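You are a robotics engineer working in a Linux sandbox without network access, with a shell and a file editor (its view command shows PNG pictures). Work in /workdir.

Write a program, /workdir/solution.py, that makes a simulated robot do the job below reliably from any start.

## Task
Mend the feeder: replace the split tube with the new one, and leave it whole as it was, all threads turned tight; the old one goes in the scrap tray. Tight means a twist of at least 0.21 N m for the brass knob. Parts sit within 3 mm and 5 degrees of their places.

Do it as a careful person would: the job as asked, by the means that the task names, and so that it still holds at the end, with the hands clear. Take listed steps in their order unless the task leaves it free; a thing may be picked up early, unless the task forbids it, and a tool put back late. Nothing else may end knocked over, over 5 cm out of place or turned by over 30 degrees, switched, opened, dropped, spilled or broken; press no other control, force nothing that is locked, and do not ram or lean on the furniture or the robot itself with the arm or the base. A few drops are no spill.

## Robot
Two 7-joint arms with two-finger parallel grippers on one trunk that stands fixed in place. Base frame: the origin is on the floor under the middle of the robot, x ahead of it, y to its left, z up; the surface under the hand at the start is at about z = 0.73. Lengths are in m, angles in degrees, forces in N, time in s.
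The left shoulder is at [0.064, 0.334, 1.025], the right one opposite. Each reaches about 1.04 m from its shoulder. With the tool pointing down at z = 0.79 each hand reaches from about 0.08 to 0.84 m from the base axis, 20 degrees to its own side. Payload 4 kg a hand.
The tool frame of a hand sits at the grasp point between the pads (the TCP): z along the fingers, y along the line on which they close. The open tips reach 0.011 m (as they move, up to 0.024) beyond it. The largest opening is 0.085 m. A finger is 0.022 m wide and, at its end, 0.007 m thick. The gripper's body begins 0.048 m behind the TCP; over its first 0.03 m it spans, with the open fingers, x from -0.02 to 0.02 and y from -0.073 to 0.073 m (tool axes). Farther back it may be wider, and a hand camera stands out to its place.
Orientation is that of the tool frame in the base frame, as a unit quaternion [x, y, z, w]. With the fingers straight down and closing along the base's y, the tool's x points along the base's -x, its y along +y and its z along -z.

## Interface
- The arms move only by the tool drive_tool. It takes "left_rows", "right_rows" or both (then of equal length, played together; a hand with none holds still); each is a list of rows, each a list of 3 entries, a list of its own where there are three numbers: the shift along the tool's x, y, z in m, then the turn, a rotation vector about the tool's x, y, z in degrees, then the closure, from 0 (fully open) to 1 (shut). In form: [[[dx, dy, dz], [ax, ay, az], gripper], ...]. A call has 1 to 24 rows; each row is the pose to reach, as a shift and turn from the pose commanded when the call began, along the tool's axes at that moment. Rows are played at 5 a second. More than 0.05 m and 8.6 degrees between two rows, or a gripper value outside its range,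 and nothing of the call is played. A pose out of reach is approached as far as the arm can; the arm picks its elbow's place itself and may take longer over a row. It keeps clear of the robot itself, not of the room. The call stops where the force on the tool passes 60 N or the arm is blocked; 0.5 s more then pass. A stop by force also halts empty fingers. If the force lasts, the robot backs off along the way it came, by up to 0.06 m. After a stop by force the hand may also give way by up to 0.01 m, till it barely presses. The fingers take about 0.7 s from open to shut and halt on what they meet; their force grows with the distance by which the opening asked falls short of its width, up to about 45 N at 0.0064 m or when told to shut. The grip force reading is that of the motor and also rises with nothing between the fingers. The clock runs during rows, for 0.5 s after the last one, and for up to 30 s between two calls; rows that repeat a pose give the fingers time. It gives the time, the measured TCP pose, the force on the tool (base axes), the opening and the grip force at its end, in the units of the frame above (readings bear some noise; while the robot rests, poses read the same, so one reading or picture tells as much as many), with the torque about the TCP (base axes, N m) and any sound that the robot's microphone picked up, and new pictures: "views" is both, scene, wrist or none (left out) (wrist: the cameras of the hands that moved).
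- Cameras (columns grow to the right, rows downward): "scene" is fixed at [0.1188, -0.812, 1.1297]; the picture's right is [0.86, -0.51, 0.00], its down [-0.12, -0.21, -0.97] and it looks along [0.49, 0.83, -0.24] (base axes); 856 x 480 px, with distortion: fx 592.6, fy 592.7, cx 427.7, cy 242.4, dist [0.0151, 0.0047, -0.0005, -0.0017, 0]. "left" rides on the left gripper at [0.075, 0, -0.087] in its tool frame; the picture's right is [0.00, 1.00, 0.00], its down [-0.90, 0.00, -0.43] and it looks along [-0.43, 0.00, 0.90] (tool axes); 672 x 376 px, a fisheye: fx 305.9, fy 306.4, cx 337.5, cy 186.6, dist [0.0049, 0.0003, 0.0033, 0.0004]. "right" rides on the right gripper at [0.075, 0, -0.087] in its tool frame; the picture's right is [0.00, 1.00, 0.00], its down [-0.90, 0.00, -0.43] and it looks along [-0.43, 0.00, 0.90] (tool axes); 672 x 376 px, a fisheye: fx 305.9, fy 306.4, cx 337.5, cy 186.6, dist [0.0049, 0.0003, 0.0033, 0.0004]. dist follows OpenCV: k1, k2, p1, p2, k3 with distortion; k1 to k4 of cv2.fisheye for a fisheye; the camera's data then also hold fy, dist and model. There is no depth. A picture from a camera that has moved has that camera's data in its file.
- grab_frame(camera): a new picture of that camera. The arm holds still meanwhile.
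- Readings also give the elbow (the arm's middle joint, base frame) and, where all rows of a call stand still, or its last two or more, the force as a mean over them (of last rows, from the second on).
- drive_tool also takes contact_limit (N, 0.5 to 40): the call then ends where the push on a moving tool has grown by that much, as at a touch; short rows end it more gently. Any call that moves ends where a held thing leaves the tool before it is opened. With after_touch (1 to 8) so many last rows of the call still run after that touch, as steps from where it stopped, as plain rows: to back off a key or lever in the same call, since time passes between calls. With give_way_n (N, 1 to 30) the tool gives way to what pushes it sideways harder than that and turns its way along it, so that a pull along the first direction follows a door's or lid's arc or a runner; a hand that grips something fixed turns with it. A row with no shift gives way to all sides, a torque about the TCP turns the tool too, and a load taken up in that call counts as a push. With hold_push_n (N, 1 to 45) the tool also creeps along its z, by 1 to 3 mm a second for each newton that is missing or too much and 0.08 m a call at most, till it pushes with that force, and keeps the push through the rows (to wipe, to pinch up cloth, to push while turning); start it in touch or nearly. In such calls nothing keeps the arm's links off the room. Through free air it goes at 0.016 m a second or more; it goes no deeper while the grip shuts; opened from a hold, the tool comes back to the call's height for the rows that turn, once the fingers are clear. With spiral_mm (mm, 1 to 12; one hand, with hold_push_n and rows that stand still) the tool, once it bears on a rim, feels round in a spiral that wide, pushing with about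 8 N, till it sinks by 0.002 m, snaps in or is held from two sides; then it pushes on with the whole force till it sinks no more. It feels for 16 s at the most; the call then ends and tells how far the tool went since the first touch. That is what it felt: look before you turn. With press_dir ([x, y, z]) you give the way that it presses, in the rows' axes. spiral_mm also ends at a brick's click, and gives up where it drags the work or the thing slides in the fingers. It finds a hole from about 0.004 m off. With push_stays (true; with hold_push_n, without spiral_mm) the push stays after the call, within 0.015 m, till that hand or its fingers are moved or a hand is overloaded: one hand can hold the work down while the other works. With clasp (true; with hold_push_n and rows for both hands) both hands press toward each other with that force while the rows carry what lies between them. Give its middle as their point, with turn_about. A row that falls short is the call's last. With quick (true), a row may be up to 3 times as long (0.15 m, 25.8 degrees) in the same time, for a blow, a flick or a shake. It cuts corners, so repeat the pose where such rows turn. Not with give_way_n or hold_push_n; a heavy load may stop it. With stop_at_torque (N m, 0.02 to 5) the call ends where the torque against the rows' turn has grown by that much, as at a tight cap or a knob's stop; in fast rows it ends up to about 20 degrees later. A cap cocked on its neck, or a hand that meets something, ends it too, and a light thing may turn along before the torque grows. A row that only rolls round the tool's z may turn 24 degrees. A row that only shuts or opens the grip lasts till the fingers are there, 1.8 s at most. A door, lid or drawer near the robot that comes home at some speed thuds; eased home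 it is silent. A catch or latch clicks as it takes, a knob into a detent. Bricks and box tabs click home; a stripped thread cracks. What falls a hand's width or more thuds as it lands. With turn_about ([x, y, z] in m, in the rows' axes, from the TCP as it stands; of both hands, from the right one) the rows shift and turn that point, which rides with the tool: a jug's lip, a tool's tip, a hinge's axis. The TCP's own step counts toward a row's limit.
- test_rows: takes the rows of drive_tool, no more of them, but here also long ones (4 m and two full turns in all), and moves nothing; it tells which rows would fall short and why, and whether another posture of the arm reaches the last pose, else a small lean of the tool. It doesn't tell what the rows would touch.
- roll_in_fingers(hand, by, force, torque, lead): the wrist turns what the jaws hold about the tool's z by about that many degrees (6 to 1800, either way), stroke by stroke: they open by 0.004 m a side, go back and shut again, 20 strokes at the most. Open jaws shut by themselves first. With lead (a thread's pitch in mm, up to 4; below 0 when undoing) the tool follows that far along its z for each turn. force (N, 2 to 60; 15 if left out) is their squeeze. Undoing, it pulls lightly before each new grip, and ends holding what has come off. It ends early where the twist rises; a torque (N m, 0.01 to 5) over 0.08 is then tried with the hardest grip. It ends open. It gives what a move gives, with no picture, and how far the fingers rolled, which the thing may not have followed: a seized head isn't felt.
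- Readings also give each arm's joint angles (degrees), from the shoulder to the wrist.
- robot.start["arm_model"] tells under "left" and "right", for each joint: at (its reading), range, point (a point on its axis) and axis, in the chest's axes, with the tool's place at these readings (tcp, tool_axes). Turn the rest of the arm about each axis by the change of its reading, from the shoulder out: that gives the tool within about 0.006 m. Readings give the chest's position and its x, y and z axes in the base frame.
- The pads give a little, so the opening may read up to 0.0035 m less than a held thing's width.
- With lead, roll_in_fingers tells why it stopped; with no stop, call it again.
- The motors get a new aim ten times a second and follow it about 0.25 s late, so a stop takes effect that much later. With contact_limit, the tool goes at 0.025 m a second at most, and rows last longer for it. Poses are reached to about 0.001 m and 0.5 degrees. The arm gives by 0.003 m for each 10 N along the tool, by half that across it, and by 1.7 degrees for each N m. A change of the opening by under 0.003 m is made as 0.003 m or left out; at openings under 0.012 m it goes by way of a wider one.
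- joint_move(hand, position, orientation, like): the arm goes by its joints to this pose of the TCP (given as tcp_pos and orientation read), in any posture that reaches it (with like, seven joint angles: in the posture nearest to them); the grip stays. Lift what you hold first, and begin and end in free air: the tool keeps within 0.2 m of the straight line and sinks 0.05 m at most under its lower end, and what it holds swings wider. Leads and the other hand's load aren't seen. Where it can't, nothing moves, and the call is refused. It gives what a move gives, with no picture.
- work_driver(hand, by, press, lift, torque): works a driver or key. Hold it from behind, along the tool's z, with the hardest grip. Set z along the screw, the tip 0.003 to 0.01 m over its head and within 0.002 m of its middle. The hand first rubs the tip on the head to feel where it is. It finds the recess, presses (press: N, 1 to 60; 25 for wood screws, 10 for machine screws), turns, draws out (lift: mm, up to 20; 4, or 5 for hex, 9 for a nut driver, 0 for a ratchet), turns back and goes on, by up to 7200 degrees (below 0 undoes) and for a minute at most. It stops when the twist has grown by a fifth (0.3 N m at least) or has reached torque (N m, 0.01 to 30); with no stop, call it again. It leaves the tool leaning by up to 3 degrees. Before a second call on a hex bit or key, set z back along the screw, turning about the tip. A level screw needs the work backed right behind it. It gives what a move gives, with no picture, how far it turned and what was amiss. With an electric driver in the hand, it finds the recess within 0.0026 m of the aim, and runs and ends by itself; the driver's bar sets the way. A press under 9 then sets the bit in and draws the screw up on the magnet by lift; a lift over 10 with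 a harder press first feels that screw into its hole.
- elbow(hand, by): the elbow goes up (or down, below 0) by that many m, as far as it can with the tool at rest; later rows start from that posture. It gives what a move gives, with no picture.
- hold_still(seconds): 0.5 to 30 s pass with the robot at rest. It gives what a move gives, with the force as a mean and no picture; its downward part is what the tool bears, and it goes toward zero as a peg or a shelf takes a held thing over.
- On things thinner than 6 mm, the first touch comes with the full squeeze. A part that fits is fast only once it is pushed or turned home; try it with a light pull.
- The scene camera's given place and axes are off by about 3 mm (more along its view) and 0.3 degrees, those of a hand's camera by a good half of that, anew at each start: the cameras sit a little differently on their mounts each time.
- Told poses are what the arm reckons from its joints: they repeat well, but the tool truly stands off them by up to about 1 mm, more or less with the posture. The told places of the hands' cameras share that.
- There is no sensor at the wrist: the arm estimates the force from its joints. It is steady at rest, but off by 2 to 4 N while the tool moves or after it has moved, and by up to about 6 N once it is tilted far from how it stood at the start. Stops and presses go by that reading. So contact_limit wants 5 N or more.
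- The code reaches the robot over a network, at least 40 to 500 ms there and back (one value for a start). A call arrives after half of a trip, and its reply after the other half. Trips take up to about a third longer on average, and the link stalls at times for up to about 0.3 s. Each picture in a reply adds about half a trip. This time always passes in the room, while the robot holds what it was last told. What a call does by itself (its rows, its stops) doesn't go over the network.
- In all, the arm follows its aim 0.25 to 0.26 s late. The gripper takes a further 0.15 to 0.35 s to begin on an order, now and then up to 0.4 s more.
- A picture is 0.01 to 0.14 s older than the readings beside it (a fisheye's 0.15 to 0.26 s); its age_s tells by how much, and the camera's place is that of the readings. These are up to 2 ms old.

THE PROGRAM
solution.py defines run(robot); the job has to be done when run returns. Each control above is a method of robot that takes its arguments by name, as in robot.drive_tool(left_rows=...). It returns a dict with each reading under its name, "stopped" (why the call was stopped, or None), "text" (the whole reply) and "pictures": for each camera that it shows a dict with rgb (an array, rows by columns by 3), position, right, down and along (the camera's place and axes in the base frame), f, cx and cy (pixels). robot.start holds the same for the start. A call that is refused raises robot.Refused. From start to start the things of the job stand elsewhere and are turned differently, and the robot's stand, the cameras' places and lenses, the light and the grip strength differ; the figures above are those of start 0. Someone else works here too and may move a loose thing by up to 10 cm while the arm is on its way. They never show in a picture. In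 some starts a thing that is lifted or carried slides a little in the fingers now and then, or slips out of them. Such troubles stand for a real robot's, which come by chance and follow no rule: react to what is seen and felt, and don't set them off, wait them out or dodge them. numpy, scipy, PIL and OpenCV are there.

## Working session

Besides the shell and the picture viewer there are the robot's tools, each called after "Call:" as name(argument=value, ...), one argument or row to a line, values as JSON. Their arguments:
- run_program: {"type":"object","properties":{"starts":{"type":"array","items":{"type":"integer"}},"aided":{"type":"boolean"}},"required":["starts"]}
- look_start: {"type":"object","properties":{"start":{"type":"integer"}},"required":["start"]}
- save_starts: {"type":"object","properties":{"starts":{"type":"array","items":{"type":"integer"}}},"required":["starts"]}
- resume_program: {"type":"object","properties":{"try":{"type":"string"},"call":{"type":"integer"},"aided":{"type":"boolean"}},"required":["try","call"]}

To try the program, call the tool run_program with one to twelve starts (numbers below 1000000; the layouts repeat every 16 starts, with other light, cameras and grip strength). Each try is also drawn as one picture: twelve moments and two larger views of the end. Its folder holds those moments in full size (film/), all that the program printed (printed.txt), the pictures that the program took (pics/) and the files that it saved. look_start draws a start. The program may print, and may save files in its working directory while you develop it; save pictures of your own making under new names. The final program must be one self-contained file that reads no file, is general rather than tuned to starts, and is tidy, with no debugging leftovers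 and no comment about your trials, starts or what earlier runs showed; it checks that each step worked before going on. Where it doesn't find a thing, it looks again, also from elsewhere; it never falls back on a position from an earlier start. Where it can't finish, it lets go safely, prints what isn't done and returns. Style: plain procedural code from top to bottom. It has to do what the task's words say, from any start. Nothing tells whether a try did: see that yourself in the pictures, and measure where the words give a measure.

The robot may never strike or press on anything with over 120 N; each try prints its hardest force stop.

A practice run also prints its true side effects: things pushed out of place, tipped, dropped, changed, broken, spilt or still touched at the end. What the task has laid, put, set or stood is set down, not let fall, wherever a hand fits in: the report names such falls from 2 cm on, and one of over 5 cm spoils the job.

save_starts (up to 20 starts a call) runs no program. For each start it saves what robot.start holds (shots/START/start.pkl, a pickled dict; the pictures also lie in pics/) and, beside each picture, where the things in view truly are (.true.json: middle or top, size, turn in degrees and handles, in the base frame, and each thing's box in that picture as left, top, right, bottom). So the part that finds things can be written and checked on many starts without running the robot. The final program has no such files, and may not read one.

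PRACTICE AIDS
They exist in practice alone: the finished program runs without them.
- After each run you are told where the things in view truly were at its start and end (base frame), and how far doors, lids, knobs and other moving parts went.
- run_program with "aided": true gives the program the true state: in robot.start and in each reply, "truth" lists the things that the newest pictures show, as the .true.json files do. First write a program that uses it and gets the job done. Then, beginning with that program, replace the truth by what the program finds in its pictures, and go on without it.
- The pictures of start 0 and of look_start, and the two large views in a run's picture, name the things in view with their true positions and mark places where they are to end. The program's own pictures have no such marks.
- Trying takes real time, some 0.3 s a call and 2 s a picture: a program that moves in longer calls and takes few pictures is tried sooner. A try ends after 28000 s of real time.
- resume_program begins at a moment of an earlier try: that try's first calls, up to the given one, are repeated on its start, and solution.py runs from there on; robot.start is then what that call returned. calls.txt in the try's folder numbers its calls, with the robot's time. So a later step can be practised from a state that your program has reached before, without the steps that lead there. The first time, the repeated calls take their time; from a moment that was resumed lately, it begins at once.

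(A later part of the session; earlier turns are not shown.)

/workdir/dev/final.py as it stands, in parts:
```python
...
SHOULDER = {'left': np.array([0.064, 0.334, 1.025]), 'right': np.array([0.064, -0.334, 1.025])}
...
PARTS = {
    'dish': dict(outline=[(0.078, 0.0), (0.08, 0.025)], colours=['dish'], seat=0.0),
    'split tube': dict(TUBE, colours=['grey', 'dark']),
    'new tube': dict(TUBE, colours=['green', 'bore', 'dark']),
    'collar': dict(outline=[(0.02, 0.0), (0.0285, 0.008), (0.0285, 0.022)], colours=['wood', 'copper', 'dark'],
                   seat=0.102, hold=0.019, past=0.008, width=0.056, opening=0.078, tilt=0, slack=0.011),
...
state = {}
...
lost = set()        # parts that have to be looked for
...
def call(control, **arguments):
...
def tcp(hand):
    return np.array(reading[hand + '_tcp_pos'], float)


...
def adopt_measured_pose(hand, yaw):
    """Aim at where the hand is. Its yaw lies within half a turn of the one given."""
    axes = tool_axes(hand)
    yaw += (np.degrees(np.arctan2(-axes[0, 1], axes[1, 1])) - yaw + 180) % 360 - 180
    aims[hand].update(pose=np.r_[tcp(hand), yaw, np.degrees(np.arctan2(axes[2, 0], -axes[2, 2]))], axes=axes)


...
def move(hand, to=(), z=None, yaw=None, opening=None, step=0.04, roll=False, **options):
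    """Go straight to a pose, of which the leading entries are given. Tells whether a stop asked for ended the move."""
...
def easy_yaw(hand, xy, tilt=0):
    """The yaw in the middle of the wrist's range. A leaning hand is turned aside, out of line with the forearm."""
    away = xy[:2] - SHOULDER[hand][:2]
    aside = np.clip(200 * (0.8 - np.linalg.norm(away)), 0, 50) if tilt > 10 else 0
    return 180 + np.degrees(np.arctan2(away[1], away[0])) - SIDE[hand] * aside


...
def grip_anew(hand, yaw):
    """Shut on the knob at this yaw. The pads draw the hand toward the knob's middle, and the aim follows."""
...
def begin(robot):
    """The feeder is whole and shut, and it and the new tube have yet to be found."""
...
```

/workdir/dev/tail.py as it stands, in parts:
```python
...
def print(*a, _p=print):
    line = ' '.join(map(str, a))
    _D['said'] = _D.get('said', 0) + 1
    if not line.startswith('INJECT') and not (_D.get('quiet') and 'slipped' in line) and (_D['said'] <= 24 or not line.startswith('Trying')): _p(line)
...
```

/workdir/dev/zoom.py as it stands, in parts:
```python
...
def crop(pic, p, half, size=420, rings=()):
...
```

View /workdir/pics/z.png

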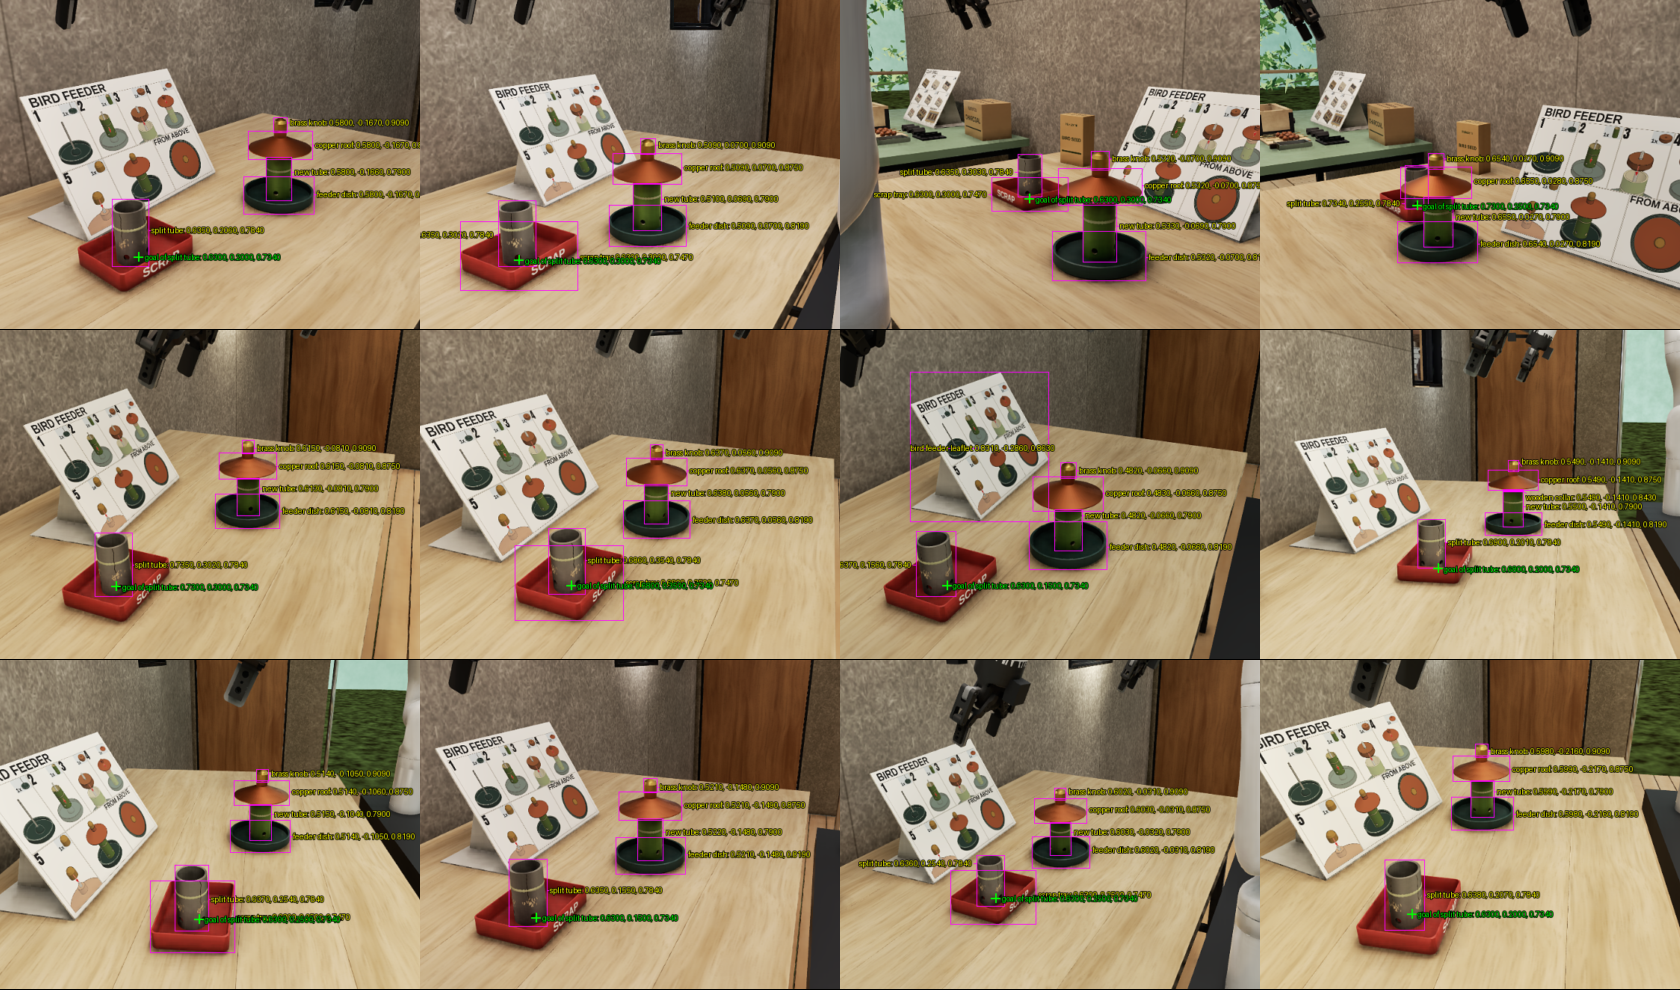

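View /workdir/runs/071_start320/film.png

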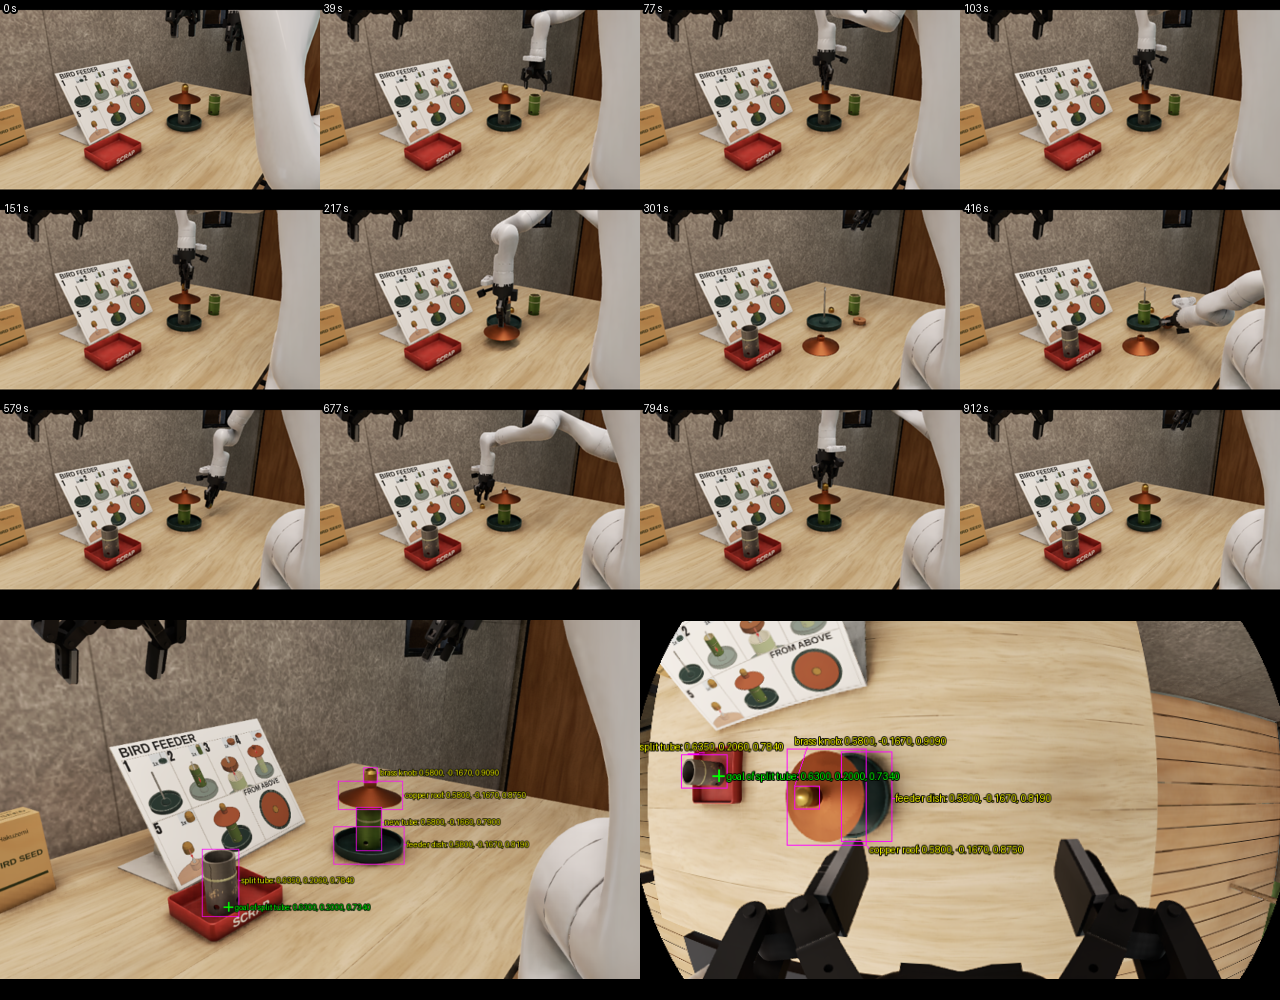

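Call:
run_program(
  starts=[332,333,334,335,336,337,338,339,340,341,342,343],
)

```text
start 332: the program ran to its end; ended at 651 s after 371 calls; force stops 0; side effects: none; picture: runs/073_start332/film.png
truly, at the start (base frame, m): feeder dish middle [0.678, -0.065, 0.819], turned -96.0 degrees; new tube middle [0.629, -0.262, 0.78], turned -63.0 degrees; copper roof middle [0.678, -0.065, 0.875], turned -96.0 degrees; brass knob middle [0.678, -0.065, 0.909], turned -96.0 degrees; split tube middle [0.678, -0.065, 0.79], turned -96.0 degrees; feeder scrap top [0.63, 0.25, 0.734], turned -90.0 degrees; scrap tray middle [0.63, 0.25, 0.747], turned -90.0 degrees
truly, at the end (base frame, m): feeder dish middle [0.678, -0.065, 0.819], turned -96.0 degrees; new tube middle [0.679, -0.065, 0.79], turned -71.0 degrees; copper roof middle [0.677, -0.065, 0.875], turned -121.0 degrees; brass knob middle [0.678, -0.065, 0.909], turned -101.0 degrees; split tube middle [0.637, 0.255, 0.784], turned -105.0 degrees; feeder scrap top [0.63, 0.25, 0.734], turned -90.0 degrees; scrap tray middle [0.63, 0.25, 0.747], turned -90.0 degrees
The knob holds a twist of 0.36 N m.
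The feeder is mended and the split tube is in the scrap tray.

start 333: the program ran to its end; ended at 751 s after 444 calls; force stops 0; side effects: none; picture: runs/073_start333/film.png
truly, at the start (base frame, m): feeder dish middle [0.698, -0.168, 0.819], turned -94.0 degrees; new tube middle [0.556, -0.198, 0.78], turned -69.0 degrees; wooden collar middle [0.698, -0.168, 0.843], turned -94.0 degrees; copper roof middle [0.698, -0.168, 0.875], turned -94.0 degrees; brass knob middle [0.698, -0.168, 0.909], turned -94.0 degrees; split tube middle [0.698, -0.168, 0.79], turned -94.0 degrees; feeder scrap top [0.73, 0.15, 0.734], turned -90.0 degrees; scrap tray middle [0.73, 0.15, 0.747], turned -90.0 degrees
truly, at the end (base frame, m): feeder dish middle [0.698, -0.168, 0.819], turned -94.0 degrees; new tube middle [0.7, -0.168, 0.79], turned -40.0 degrees; wooden collar middle [0.699, -0.168, 0.843], turned -86.0 degrees; copper roof middle [0.699, -0.167, 0.875], turned -76.0 degrees; brass knob middle [0.698, -0.168, 0.909], turned -114.0 degrees; split tube middle [0.737, 0.156, 0.784], turned -102.0 degrees; feeder scrap top [0.73, 0.15, 0.734], turned -90.0 degrees
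Trying again: the new tube has been moved
The knob holds a twist of 0.35 N m.
The feeder is mended and the split tube is in the scrap tray.

start 334: the program ran to its end; ended at 731 s after 390 calls; force stops 0; side effects: none; picture: runs/073_start334/film.png
truly, at the start (base frame, m): feeder dish middle [0.723, -0.177, 0.819], turned -4.0 degrees; new tube middle [0.665, -0.433, 0.78], turned 66.0 degrees; copper roof middle [0.723, -0.177, 0.875], turned -4.0 degrees; brass knob middle [0.723, -0.177, 0.909], turned -4.0 degrees; split tube middle [0.723, -0.177, 0.79], turned -4.0 degrees; feeder scrap top [0.73, 0.15, 0.734], turned -90.0 degrees
truly, at the end (base frame, m): feeder dish middle [0.723, -0.176, 0.819], turned -3.0 degrees; new tube middle [0.724, -0.175, 0.79], turned 77.0 degrees; copper roof middle [0.723, -0.175, 0.875], turned -45.0 degrees; brass knob middle [0.723, -0.176, 0.909], turned -30.0 degrees; split tube middle [0.739, 0.157, 0.784], turned -9.0 degrees; feeder scrap top [0.73, 0.15, 0.734], turned -90.0 degrees
The knob holds a twist of 0.41 N m.
The feeder is mended and the split tube is in the scrap tray.

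start 335: the program ran to its end; ended at 682 s after 358 calls; force stops 0; side effects: none; picture: runs/073_start335/film.png
truly, at the start (base frame, m): feeder dish middle [0.536, -0.055, 0.819], turned -77.0 degrees; new tube middle [0.703, -0.103, 0.78], turned 41.0 degrees; copper roof middle [0.536, -0.055, 0.875], turned -77.0 degrees; brass knob middle [0.536, -0.055, 0.909], turned -77.0 degrees; split tube middle [0.536, -0.055, 0.79], turned -77.0 degrees; feeder scrap top [0.63, 0.25, 0.734], turned -90.0 degrees; scrap tray middle [0.63, 0.25, 0.747], turned -90.0 degrees
truly, at the end (base frame, m): feeder dish middle [0.536, -0.055, 0.819], turned -77.0 degrees; new tube middle [0.536, -0.053, 0.79], turned 86.0 degrees; copper roof middle [0.537, -0.054, 0.875], turned -82.0 degrees; brass knob middle [0.536, -0.055, 0.909], turned -91.0 degrees; split tube middle [0.632, 0.253, 0.784], turned -46.0 degrees; feeder scrap top [0.63, 0.25, 0.734], turned -90.0 degrees; scrap tray middle [0.63, 0.25, 0.747], turned -90.0 degrees
The knob holds a twist of 0.36 N m.
The feeder is mended and the split tube is in the scrap tray.

start 336: the program ran to its end; ended at 648 s after 431 calls; force stops 0; side effects: none; picture: runs/073_start336/film.png
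truly, at the start (base frame, m): feeder dish middle [0.581, -0.167, 0.819], turned -157.0 degrees; new tube middle [0.538, -0.373, 0.78], turned 92.0 degrees; copper roof middle [0.581, -0.167, 0.875], turned -157.0 degrees; brass knob middle [0.581, -0.167, 0.909], turned -157.0 degrees; split tube middle [0.581, -0.167, 0.79], turned -157.0 degrees; feeder scrap top [0.63, 0.2, 0.734], turned -90.0 degrees; scrap tray middle [0.63, 0.2, 0.747], turned -90.0 degrees
truly, at the end (base frame, m): feeder dish middle [0.58, -0.167, 0.819], turned -157.0 degrees; new tube middle [0.58, -0.166, 0.79], turned 114.0 degrees; copper roof middle [0.58, -0.166, 0.875], turned -169.0 degrees; brass knob middle [0.58, -0.167, 0.909], turned -167.0 degrees; split tube middle [0.636, 0.203, 0.784], turned -149.0 degrees; feeder scrap top [0.63, 0.2, 0.734], turned -90.0 degrees
Trying again: the collar slipped out of the fingers
The knob holds a twist of 0.38 N m.
The feeder is mended and the split tube is in the scrap tray.

start 337: the program ran to its end; ended at 820 s after 463 calls; force stops 0; side effects: none; picture: runs/073_start337/film.png
truly, at the start (base frame, m): feeder dish middle [0.509, 0.07, 0.819], turned -78.0 degrees; new tube middle [0.521, -0.095, 0.78], turned 131.0 degrees; copper roof middle [0.509, 0.07, 0.875], turned -78.0 degrees; brass knob middle [0.509, 0.07, 0.909], turned -78.0 degrees; split tube middle [0.509, 0.07, 0.79], turned -78.0 degrees; feeder scrap top [0.63, 0.3, 0.734], turned -90.0 degrees; scrap tray middle [0.63, 0.3, 0.747], turned -90.0 degrees
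truly, at the end (base frame, m): feeder dish middle [0.51, 0.07, 0.819], turned -78.0 degrees; new tube middle [0.51, 0.07, 0.79], turned 103.0 degrees; copper roof middle [0.509, 0.07, 0.875], turned -65.0 degrees; brass knob middle [0.51, 0.07, 0.909], turned -121.0 degrees; split tube middle [0.636, 0.305, 0.784], turned -45.0 degrees; feeder scrap top [0.63, 0.3, 0.734], turned -90.0 degrees; scrap tray middle [0.63, 0.3, 0.747], turned -90.0 degrees
Trying again: something has been moved: knob
The knob holds a twist of 0.31 N m.
The feeder is mended and the split tube is in the scrap tray.

start 338: the program ran to its end; ended at 806 s after 516 calls; force stops 0; side effects: none; picture: runs/073_start338/film.png
truly, at the start (base frame, m): feeder dish middle [0.532, -0.07, 0.819], turned -79.0 degrees; new tube middle [0.488, -0.253, 0.78], turned 12.0 degrees; copper roof middle [0.532, -0.07, 0.875], turned -79.0 degrees; brass knob middle [0.532, -0.07, 0.909], turned -79.0 degrees; split tube middle [0.532, -0.07, 0.79], turned -79.0 degrees; feeder scrap top [0.63, 0.3, 0.734], turned -90.0 degrees; scrap tray middle [0.63, 0.3, 0.747], turned -90.0 degrees
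truly, at the end (base frame, m): feeder dish middle [0.532, -0.076, 0.819], turned -90.0 degrees; new tube middle [0.532, -0.076, 0.79], turned 20.0 degrees; copper roof middle [0.532, -0.077, 0.875], turned -78.0 degrees; brass knob middle [0.532, -0.076, 0.909], turned -113.0 degrees; split tube middle [0.636, 0.305, 0.784], turned -41.0 degrees; feeder scrap top [0.63, 0.3, 0.734], turned -90.0 degrees; scrap tray middle [0.63, 0.3, 0.747], turned -90.0 degrees
Trying again: the knob slipped out of the fingers
Trying again: the knob is not tight yet
The knob holds a twist of 0.51 N m.
The feeder is mended and the split tube is in the scrap tray.

start 339: the program ran to its end; ended at 611 s after 378 calls; force stops 0; side effects: none; picture: runs/073_start339/film.png
truly, at the start (base frame, m): feeder dish middle [0.654, 0.027, 0.819], turned -138.0 degrees; new tube middle [0.643, -0.196, 0.78], turned 147.0 degrees; copper roof middle [0.654, 0.027, 0.875], turned -138.0 degrees; brass knob middle [0.654, 0.027, 0.909], turned -138.0 degrees; split tube middle [0.654, 0.027, 0.79], turned -138.0 degrees; feeder scrap top [0.73, 0.25, 0.734], turned -90.0 degrees; scrap tray middle [0.73, 0.25, 0.747], turned -90.0 degrees
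truly, at the end (base frame, m): feeder dish middle [0.654, 0.027, 0.819], turned -138.0 degrees; new tube middle [0.656, 0.026, 0.79], turned 146.0 degrees; copper roof middle [0.655, 0.026, 0.875], turned -141.0 degrees; brass knob middle [0.654, 0.027, 0.909], turned -149.0 degrees; split tube middle [0.737, 0.253, 0.784], turned -111.0 degrees; feeder scrap top [0.73, 0.25, 0.734], turned -90.0 degrees
The knob holds a twist of 0.40 N m.
The feeder is mended and the split tube is in the scrap tray.

start 340: the program ran to its end; ended at 970 s after 567 calls; force stops 0; side effects: none; picture: runs/073_start340/film.png
truly, at the start (base frame, m): feeder dish middle [0.615, -0.08, 0.819], turned -164.0 degrees; new tube middle [0.794, -0.117, 0.78], turned 178.0 degrees; copper roof middle [0.615, -0.08, 0.875], turned -164.0 degrees; brass knob middle [0.615, -0.08, 0.909], turned -164.0 degrees; split tube middle [0.615, -0.08, 0.79], turned -164.0 degrees; feeder scrap top [0.73, 0.3, 0.734], turned -90.0 degrees
truly, at the end (base frame, m): feeder dish middle [0.615, -0.082, 0.819], turned -166.0 degrees; new tube middle [0.614, -0.082, 0.79], turned -152.0 degrees; copper roof middle [0.615, -0.082, 0.875], turned -180.0 degrees; brass knob middle [0.615, -0.082, 0.909], turned 104.0 degrees; split tube middle [0.737, 0.304, 0.784], turned -89.0 degrees; feeder scrap top [0.73, 0.3, 0.734], turned -90.0 degrees
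Trying again: the knob slipped out of the fingers
Trying again: the knob is not tight yet
The knob holds a twist of 0.38 N m.
The feeder is mended and the split tube is in the scrap tray.

start 341: the program ran to its end; ended at 800 s after 451 calls; force stops 0; side effects: none; picture: runs/073_start341/film.png
truly, at the start (base frame, m): feeder dish middle [0.637, 0.056, 0.819], turned -139.0 degrees; new tube middle [0.624, -0.141, 0.78], turned -14.0 degrees; copper roof middle [0.637, 0.056, 0.875], turned -139.0 degrees; brass knob middle [0.637, 0.056, 0.909], turned -139.0 degrees; split tube middle [0.637, 0.056, 0.79], turned -139.0 degrees; feeder scrap top [0.68, 0.35, 0.734], turned -90.0 degrees
truly, at the end (base frame, m): feeder dish middle [0.637, 0.056, 0.819], turned -139.0 degrees; new tube middle [0.637, 0.056, 0.79], turned -18.0 degrees; copper roof middle [0.638, 0.056, 0.875], turned -101.0 degrees; brass knob middle [0.637, 0.056, 0.909], turned -152.0 degrees; split tube middle [0.684, 0.354, 0.784], turned -117.0 degrees; feeder scrap top [0.68, 0.35, 0.734], turned -90.0 degrees; scrap tray middle [0.68, 0.35, 0.747], turned -90.0 degrees
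Trying again: the knob is not tight yet
The knob holds a twist of 0.36 N m.
The feeder is mended and the split tube is in the scrap tray.

start 342: the program ran to its end; ended at 789 s after 419 calls; force stops 0; side effects: none; picture: runs/073_start342/film.png
truly, at the start (base frame, m): feeder dish middle [0.482, -0.066, 0.819], turned -111.0 degrees; new tube middle [0.635, -0.39, 0.78], turned 8.0 degrees; copper roof middle [0.482, -0.066, 0.875], turned -111.0 degrees; brass knob middle [0.482, -0.066, 0.909], turned -111.0 degrees; split tube middle [0.482, -0.066, 0.79], turned -111.0 degrees; feeder scrap top [0.63, 0.15, 0.734], turned -90.0 degrees; scrap tray middle [0.63, 0.15, 0.747], turned -90.0 degrees
truly, at the end (base frame, m): feeder dish middle [0.482, -0.066, 0.819], turned -111.0 degrees; new tube middle [0.482, -0.064, 0.79], turned 38.0 degrees; copper roof middle [0.483, -0.065, 0.875], turned -106.0 degrees; brass knob middle [0.482, -0.066, 0.909], turned -133.0 degrees; split tube middle [0.635, 0.157, 0.784], turned -85.0 degrees; feeder scrap top [0.63, 0.15, 0.734], turned -90.0 degrees; bird feeder leaflet middle [0.831, -0.286, 0.863], turned -85.0 degrees
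Trying again: the new tube slipped out of the fingers
The knob holds a twist of 0.43 N m.
The feeder is mended and the split tube is in the scrap tray.

start 343: the program ran to its end; ended at 600 s after 376 calls; force stops 0; side effects: none; picture: runs/073_start343/film.png
truly, at the start (base frame, m): feeder dish middle [0.548, -0.142, 0.819], turned -151.0 degrees; new tube middle [0.729, -0.215, 0.78], turned -132.0 degrees; copper roof middle [0.548, -0.142, 0.875], turned -151.0 degrees; brass knob middle [0.548, -0.142, 0.909], turned -151.0 degrees; split tube middle [0.548, -0.142, 0.79], turned -151.0 degrees; feeder scrap top [0.68, 0.2, 0.734], turned -90.0 degrees; scrap tray middle [0.68, 0.2, 0.747], turned -90.0 degrees
truly, at the end (base frame, m): feeder dish middle [0.549, -0.144, 0.819], turned -152.0 degrees; new tube middle [0.548, -0.145, 0.79], turned -101.0 degrees; copper roof middle [0.549, -0.145, 0.875], turned -48.0 degrees; brass knob middle [0.549, -0.144, 0.909], turned -163.0 degrees; split tube middle [0.683, 0.202, 0.784], turned -132.0 degrees; feeder scrap top [0.68, 0.2, 0.734], turned -90.0 degrees
The knob holds a twist of 0.36 N m.
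The feeder is mended and the split tube is in the scrap tray.
```

```bash
cd /workdir && python3 - <<'EOF'
from PIL import Image
ims=[Image.open(f'runs/073_start{s}/film.png') for s in range(332,344)]
W=Image.new('RGB',(4*420,3*330))
for i,im in enumerate(ims):
    W.paste(im.crop((90,650,510,980)),((i%4)*420,(i//4)*330))
W.save('pics/z.png')
EOF
grep -v "drive_tool\|hold_still" runs/073_start338/calls.txt | awk '{printf "%s:%s ", $1, substr($4,1,4)}'
```

```text
1:join 2:join 4:grab 6:grab 8:grab 10:grab 11:grab 12:grab 13:grab 14:grab 16:grab 18:grab 21:grab 22:grab 26:grab 28:grab 30:grab 31:test 35:grab 37:grab 38:grab 88:test 98:grab 99:test 102:grab 104:grab 105:grab 113:test 123:grab 124:test 127:grab 129:grab 130:grab 135:test 144:grab 147:test 150:grab 152:grab 153:grab 164:test 173:grab 177:grab 178:test 181:grab 183:grab 184:grab 192:test 206:grab 209:test 212:grab 214:grab 215:grab 221:test 226:grab 236:grab 238:grab 239:test 242:grab 244:grab 245:grab 253:test 264:grab 265:test 268:grab 270:grab 271:grab 279:test 286:grab 289:grab 290:grab 294:grab 296:grab 298:grab 299:test 303:grab 305:grab 313:test 316:grab 326:grab 329:join 330:test 333:grab 335:grab 336:grab 358:roll 447:grab 451:test 454:grab 456:grab 478:roll 512:grab 515:grab 516:grab 
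```

View /workdir/pics/z.png

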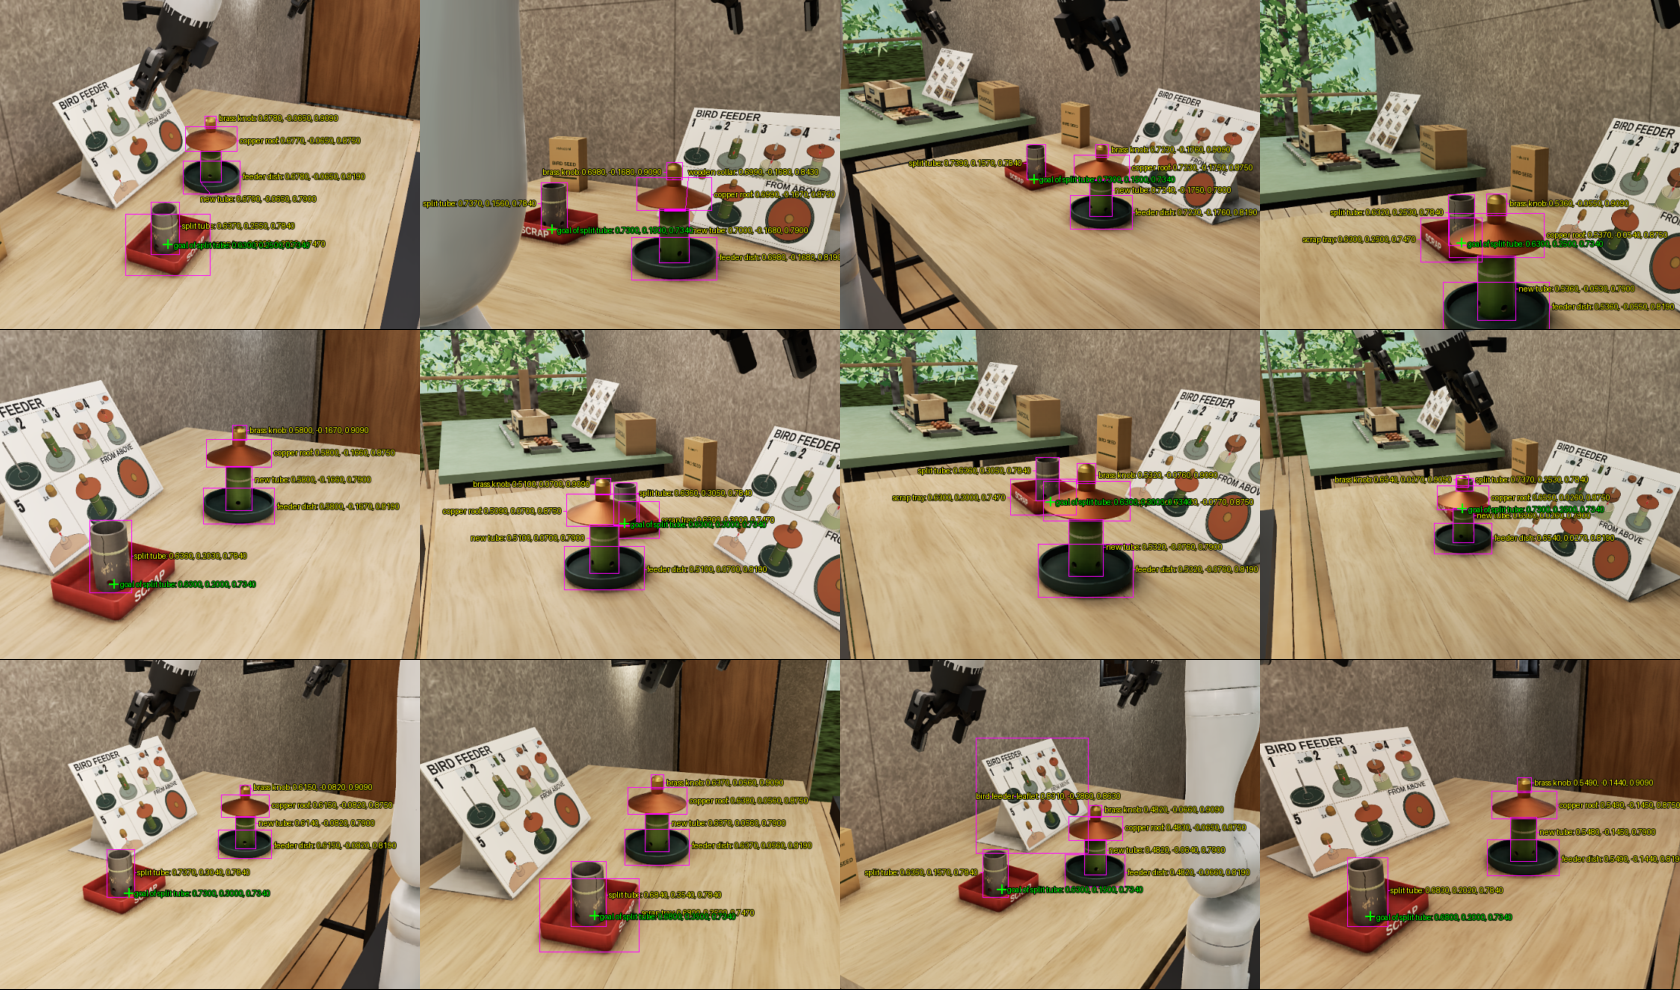

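View /workdir/runs/073_start338/film.png

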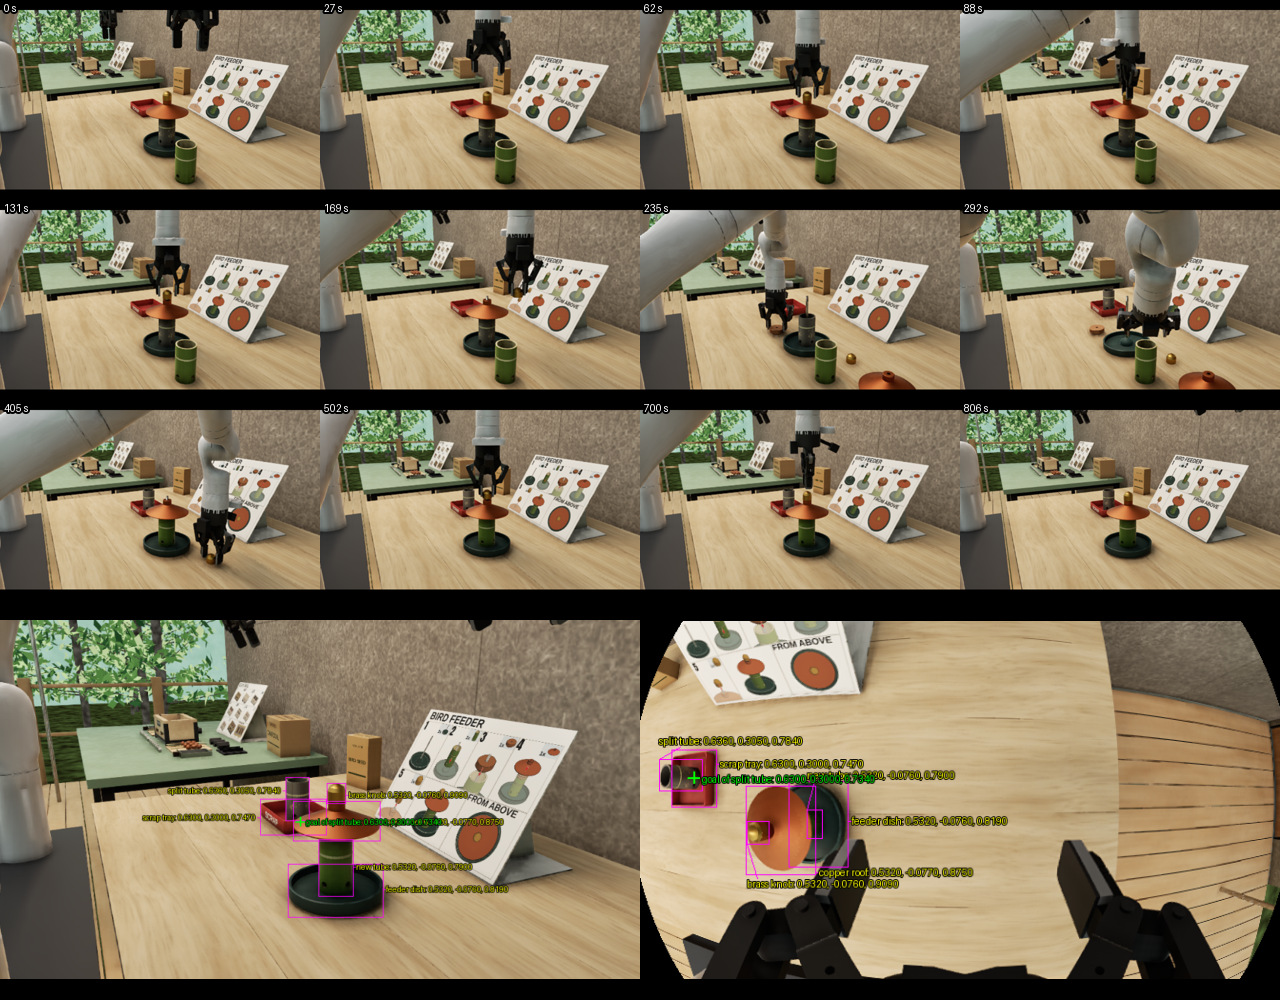

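```bash
cd /workdir && for r in 073_start338 073_start340 073_start341 071_start331 073_start339; do echo "== $r"; python3 - "$r" <<'EOF'
import sys
L=[l.split() for l in open(f'runs/{sys.argv[1]}/calls.txt') if l[0].isdigit()]
t=[float(l[1]) for l in L]
for i,l in enumerate(L):
    if l[3].startswith('roll'):
        j=max(k for k in range(i) if L[k][3].startswith('grab'))
        e=min(k for k in range(i,len(L)) if L[k][3].startswith('grab'))
        print('from',L[j][0],' '.join(f'{t[k]-t[k-1]:.1f}' for k in range(j+1,i)),'| roll',l[0],f'{t[i]-t[i-1]:.1f}','| twists',sum(L[k][3].startswith('hold') for k in range(i,e))//2)
EOF
done
```

```text
== 073_start338
from 336 1.7 1.0 2.2 0.8 0.7 1.7 1.2 2.0 1.7 6.0 1.2 4.6 1.4 4.6 1.2 4.8 1.2 4.6 1.3 2.1 1.4 | roll 358 68.5 | twists 12
from 456 1.6 0.7 0.8 0.8 2.1 0.8 0.8 0.8 0.7 2.3 1.3 0.8 1.2 2.1 2.0 0.8 4.6 1.3 2.2 1.4 0.7 | roll 478 39.4 | twists 4
== 073_start340
from 384 1.7 0.8 0.9 0.9 2.2 0.9 1.1 1.4 0.9 1.2 2.0 1.5 0.9 7.8 1.3 3.4 1.4 | roll 402 67.1 | twists 12
from 501 1.7 2.3 0.8 2.8 1.3 0.9 1.2 2.3 1.3 1.0 7.6 1.3 4.9 2.0 7.8 1.4 5.1 1.2 3.8 1.3 1.6 1.5 | roll 524 14.1 | twists 5
== 073_start341
from 291 1.8 0.9 1.0 0.9 2.4 1.0 1.8 2.1 0.9 1.4 2.2 1.4 5.2 1.6 5.3 1.5 7.4 1.4 5.3 1.5 4.3 1.5 1.5 1.4 | roll 316 67.7 | twists 12
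from 413 1.8 2.3 1.0 1.0 0.9 0.9 1.0 2.1 1.0 1.3 2.5 1.6 6.6 1.5 3.8 1.3 | roll 430 19.8 | twists 2
== 071_start331
from 414 2.1 2.2 0.9 0.9 1.5 1.2 1.3 2.6 1.8 5.1 2.3 4.8 2.0 7.0 1.3 4.9 1.5 4.8 1.5 4.9 2.0 4.8 1.3 4.8 1.8 6.8 1.3 4.9 1.5 4.8 1.3 4.9 1.3 5.5 1.3 2.3 1.5 | roll 452 14.9 | twists 12
from 551 1.8 0.8 0.9 0.9 2.3 0.9 0.9 0.9 0.9 2.3 1.5 0.9 1.3 0.9 1.3 | roll 567 12.2 | twists 12
== 073_start339
from 308 1.5 0.8 0.8 0.8 2.2 0.8 1.6 1.7 0.8 1.2 2.1 1.2 5.4 1.2 5.5 1.9 0.8 5.4 1.4 5.4 1.9 5.4 1.0 5.4 1.8 5.4 1.2 5.4 1.7 5.3 1.4 5.5 1.7 5.4 1.2 5.5 1.3 4.0 1.2 2.5 1.8 | roll 350 17.7 | twists 3
```

```bash
cd /workdir && cat > dev/tw.py <<'EOF'


# ======================================================= twist readings from the moment after roll_in_fingers
def run(robot):
    begin(robot); lost.clear()
    hand = min(SHOULDER, key=lambda h: tcp(h)[2]); state['hand'] = hand
    mid = easy_yaw(hand, tcp(hand))
    adopt_measured_pose(hand, mid - 60)
    def yaws():
        T = {t['name']: t for t in call('grab_frame', camera='scene')['truth']}
        return T['brass knob']['yaw'], T['feeder dish']['yaw'], T['brass knob']['centre'][2]
    print('start', yaws())
    out = []
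    for step in range(24):
        grip_anew(hand, mid + 40 - 7 * step)
        move(hand, yaw=mid + 40 - 7 * (step + 1), roll=True)
        loaded = call('hold_still', seconds=0.5)[hand + '_moment'][2]
        move(hand, opening=PARTS['knob']['opening'])
        out.append(round(loaded - call('hold_still', seconds=0.5)[hand + '_moment'][2], 2))
    print(out, yaws())
EOF
cat dev/final.py dev/tw.py > solution.py
```

```text
(no output)
```

Call:
resume_program(
  try="073_start340",
  call=402,
  aided=true,
)

```text
start 340: the program ran to its end; ended at 941 s after 172 calls; force stops 0; side effects: none; picture: runs/074_start340/film.png
truly, at the start (base frame, m): feeder dish middle [0.615, -0.08, 0.819], turned -164.0 degrees; new tube middle [0.794, -0.117, 0.78], turned 178.0 degrees; copper roof middle [0.615, -0.08, 0.875], turned -164.0 degrees; brass knob middle [0.615, -0.08, 0.909], turned -164.0 degrees; split tube middle [0.615, -0.08, 0.79], turned -164.0 degrees; feeder scrap top [0.73, 0.3, 0.734], turned -90.0 degrees
truly, at the end (base frame, m): feeder dish middle [0.615, -0.082, 0.819], turned -166.0 degrees; new tube middle [0.614, -0.082, 0.79], turned -152.0 degrees; copper roof middle [0.615, -0.082, 0.875], turned -180.0 degrees; brass knob middle [0.615, -0.082, 0.912], turned 36.0 degrees; split tube middle [0.737, 0.304, 0.784], turned -89.0 degrees; feeder scrap top [0.73, 0.3, 0.734], turned -90.0 degrees; bird feeder leaflet middle [0.963, -0.008, 0.863], turned -85.0 degrees; scrap tray middle [0.73, 0.3, 0.747], turned -90.0 degrees
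start (-157.0, -166.0, 0.912)
[0.0, -0.02, 0.01, 0.0, 0.0, -0.03, 0.02, -0.05, 0.02, 0.12, 0.0, -0.01, -0.05, 0.01, 0.0, 0.0, -0.02, 0.0, -0.03, 0.0, -0.04, 0.03, 0.16, -0.02] (36.0, -166.0, 0.912)
```

Call:
resume_program(
  try="073_start338",
  call=358,
  aided=true,
)

```text
start 338: the program ran to its end; ended at 780 s after 175 calls; force stops 0; side effects: none; picture: runs/075_start338/film.png
truly, at the start (base frame, m): feeder dish middle [0.532, -0.07, 0.819], turned -79.0 degrees; new tube middle [0.488, -0.253, 0.78], turned 12.0 degrees; copper roof middle [0.532, -0.07, 0.875], turned -79.0 degrees; brass knob middle [0.532, -0.07, 0.909], turned -79.0 degrees; split tube middle [0.532, -0.07, 0.79], turned -79.0 degrees; feeder scrap top [0.63, 0.3, 0.734], turned -90.0 degrees; scrap tray middle [0.63, 0.3, 0.747], turned -90.0 degrees
truly, at the end (base frame, m): feeder dish middle [0.531, -0.07, 0.819], turned -78.0 degrees; new tube middle [0.531, -0.07, 0.79], turned 31.0 degrees; copper roof middle [0.531, -0.071, 0.875], turned -67.0 degrees; brass knob middle [0.531, -0.07, 0.91], turned 20.0 degrees; split tube middle [0.636, 0.305, 0.784], turned -41.0 degrees; feeder scrap top [0.63, 0.3, 0.734], turned -90.0 degrees; bird feeder leaflet middle [0.899, 0.022, 0.863], turned -94.0 degrees; scrap tray middle [0.63, 0.3, 0.747], turned -90.0 degrees
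start (-170.0, -78.0, 0.91)
[0.0, -0.03, -0.03, -0.04, 0.0, -0.03, 0.03, 0.03, 0.03, -0.02, -0.01, -0.01, -0.03, -0.04, -0.06, -0.01, -0.02, -0.01, 0.05, 0.01, -0.01, 0.12, -0.01, 0.0] (20.0, -78.0, 0.91)
```

Call:
resume_program(
  try="071_start331",
  call=452,
  aided=true,
)

```text
start 331: the program ran to its end; ended at 962 s after 171 calls; force stops 0; side effects: none; picture: runs/076_start331/film.png
truly, at the start (base frame, m): feeder dish middle [0.597, -0.216, 0.819], turned -85.0 degrees; new tube middle [0.461, -0.302, 0.78], turned 6.0 degrees; copper roof middle [0.597, -0.216, 0.875], turned -85.0 degrees; brass knob middle [0.597, -0.216, 0.909], turned -85.0 degrees; split tube middle [0.597, -0.216, 0.79], turned -85.0 degrees; feeder scrap top [0.63, 0.2, 0.734], turned -90.0 degrees; scrap tray middle [0.63, 0.2, 0.747], turned -90.0 degrees; bird feeder leaflet middle [0.872, -0.101, 0.863], turned -106.0 degrees
truly, at the end (base frame, m): feeder dish middle [0.598, -0.216, 0.819], turned -84.0 degrees; new tube middle [0.599, -0.217, 0.79], turned 57.0 degrees; copper roof middle [0.599, -0.217, 0.875], turned -72.0 degrees; brass knob middle [0.598, -0.216, 0.909], turned 11.0 degrees; split tube middle [0.638, 0.207, 0.784], turned -100.0 degrees; feeder scrap top [0.63, 0.2, 0.734], turned -90.0 degrees; bird feeder leaflet middle [0.872, -0.101, 0.863], turned -106.0 degrees
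start (17.0, -84.0, 0.909)
[0.14, 0.39, 0.17, 0.2, 0.32, 0.17, 0.02, 0.06, 0.22, 0.41, 0.28, 0.16, 0.1, 0.07, 0.26, 0.25, 0.26, 0.2, 0.1, -0.01, 0.11, 0.2, 0.23, 0.23] (11.0, -84.0, 0.909)
```

```bash
cd /workdir && cp dev/final.py solution.py; grep -h "roll_in_fingers" runs/*/log.txt | sed 's/^ *[0-9]* *[0-9.]* *! roll_in_fingers //; s/\] \[.*//; s/fingers rolled: [0-9.]*/rolled/; s/strokes: 20/STROKES20/; s/strokes: [0-9]*/strokes/' | sort | uniq -c | sort -rn; grep -h -A3 "strokes: 20" runs/063_start310/log.txt runs/064_start304/log.txt | cut -c1-200
```

```text
     77 ['rolled', 'strokes', 'stopped: the twist at the wrist rose to the torque asked for'
      8 ['rolled', 'strokes'
      1 ['stops so far: 23, the hardest at 82 N', 'rolled', 'strokes', 'stopped: the twist at the wrist rose to the torque asked for'
      1 414  644.5    . roll_in_fingers right tcp [516.9, -146.4, 922.9] aim [517.1, -146.0, 923.0
      1 380  758.2    . roll_in_fingers left tcp [508.6, 68.3, 923.1] aim [508.9, 68.3, 923.0
      1 376  671.3    . roll_in_fingers right tcp [678.3, -64.4, 923.1] aim [678.3, -64.4, 923.0
      1 375  724.6    . roll_in_fingers right tcp [516.1, -145.3, 922.0] aim [516.2, -145.5, 923.0
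      1 367  589.3    . roll_in_fingers left tcp [508.1, 67.5, 923.1] aim [507.8, 68.0, 923.0
      1 367  572.6    . roll_in_fingers left tcp [508.8, 70.7, 922.6] aim [509.5, 69.7, 923.0
      1 361  601.7    . roll_in_fingers left tcp [509.5, 69.8, 923.3] aim [509.4, 70.1, 923.0
      1 358  716.1    . roll_in_fingers left tcp [509.0, 68.4, 917.9] aim [509.3, 68.5, 923.0
      1 356  600.1    . roll_in_fingers left tcp [637.0, 55.8, 923.4] aim [636.9, 56.0, 923.0
      1 352  565.5    . roll_in_fingers right tcp [514.5, -144.1, 923.0] aim [514.8, -144.2, 923.0
      1 349  667.0    . roll_in_fingers left tcp [509.0, 66.3, 923.2] aim [509.1, 66.4, 923.0
      1 347  611.8    . roll_in_fingers left tcp [508.4, 68.9, 923.0] aim [508.4, 69.1, 923.0
      1 345  626.9    . roll_in_fingers left tcp [509.8, 68.9, 923.4] aim [509.5, 69.4, 923.0
      1 340  642.3    . roll_in_fingers left tcp [655.4, 27.8, 922.5] aim [655.3, 27.8, 923.0
      1 329  617.7    . roll_in_fingers right tcp [515.3, -145.4, 928.0] aim [515.9, -145.6, 929.5
```

```bash
cd /workdir && grep -H "! roll_in_fingers" runs/*/log.txt | grep -v "stopped" | cut -c1-140; grep -h "! roll_in_fingers" runs/*/log.txt | grep -o "rolled: [0-9.]*', 'strokes: [0-9]*', 'stopped" | sed "s/rolled: //; s/', 'strokes:.*//" | sort -n | tr '\n' ' '
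```

```text
runs/021_start0/log.txt:398  692.6   ! roll_in_fingers ['fingers rolled: 720.0', 'strokes: 5'] [0.578, -0.168, 0.921]
runs/024_start28/log.txt:360  647.2   ! roll_in_fingers ['fingers rolled: 940.0', 'strokes: 6'] [0.678, -0.065, 0.924]
runs/026_start44/log.txt:308  565.7   ! roll_in_fingers ['fingers rolled: 930.0', 'strokes: 6'] [0.679, -0.065, 0.928]
runs/027_start52/log.txt:400  769.8   ! roll_in_fingers ['fingers rolled: 940.0', 'strokes: 6'] [0.615, -0.08, 0.923]
runs/032_start60/log.txt:312  548.1   ! roll_in_fingers ['fingers rolled: 930.0', 'strokes: 6'] [0.678, -0.065, 0.926]
runs/042_start121/log.txt:329  617.7   ! roll_in_fingers ['fingers rolled: 990.0', 'strokes: 6'] [0.515, -0.145, 0.928]
runs/063_start310/log.txt:553  940.2   ! roll_in_fingers ['fingers rolled: 990.0', 'strokes: 6'] [0.481, -0.065, 0.925]
runs/064_start304/log.txt:536  902.6   ! roll_in_fingers ['fingers rolled: 970.0', 'strokes: 6'] [0.582, -0.167, 0.924]
1.0 38.0 69.0 69.0 69.0 70.0 70.0 70.0 70.0 70.0 70.0 70.0 70.0 70.0 70.0 70.0 70.0 70.0 70.0 70.0 70.0 70.0 71.0 71.0 71.0 71.0 71.0 71.0 71.0 71.0 71.0 71.0 71.0 71.0 71.0 71.0 72.0 72.0 72.0 72.0 72.0 72.0 72.0 72.0 72.0 72.0 72.0 72.0 72.0 72.0 72.0 72.0 72.0 72.0 72.0 72.0 72.0 72.0 72.0 72.0 72.0 72.0 72.0 72.0 72.0 73.0 93.0 97.0 99.0 100.0 198.0 222.0 261.0 296.0 363.0 453.0 742.0 813.0 
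```

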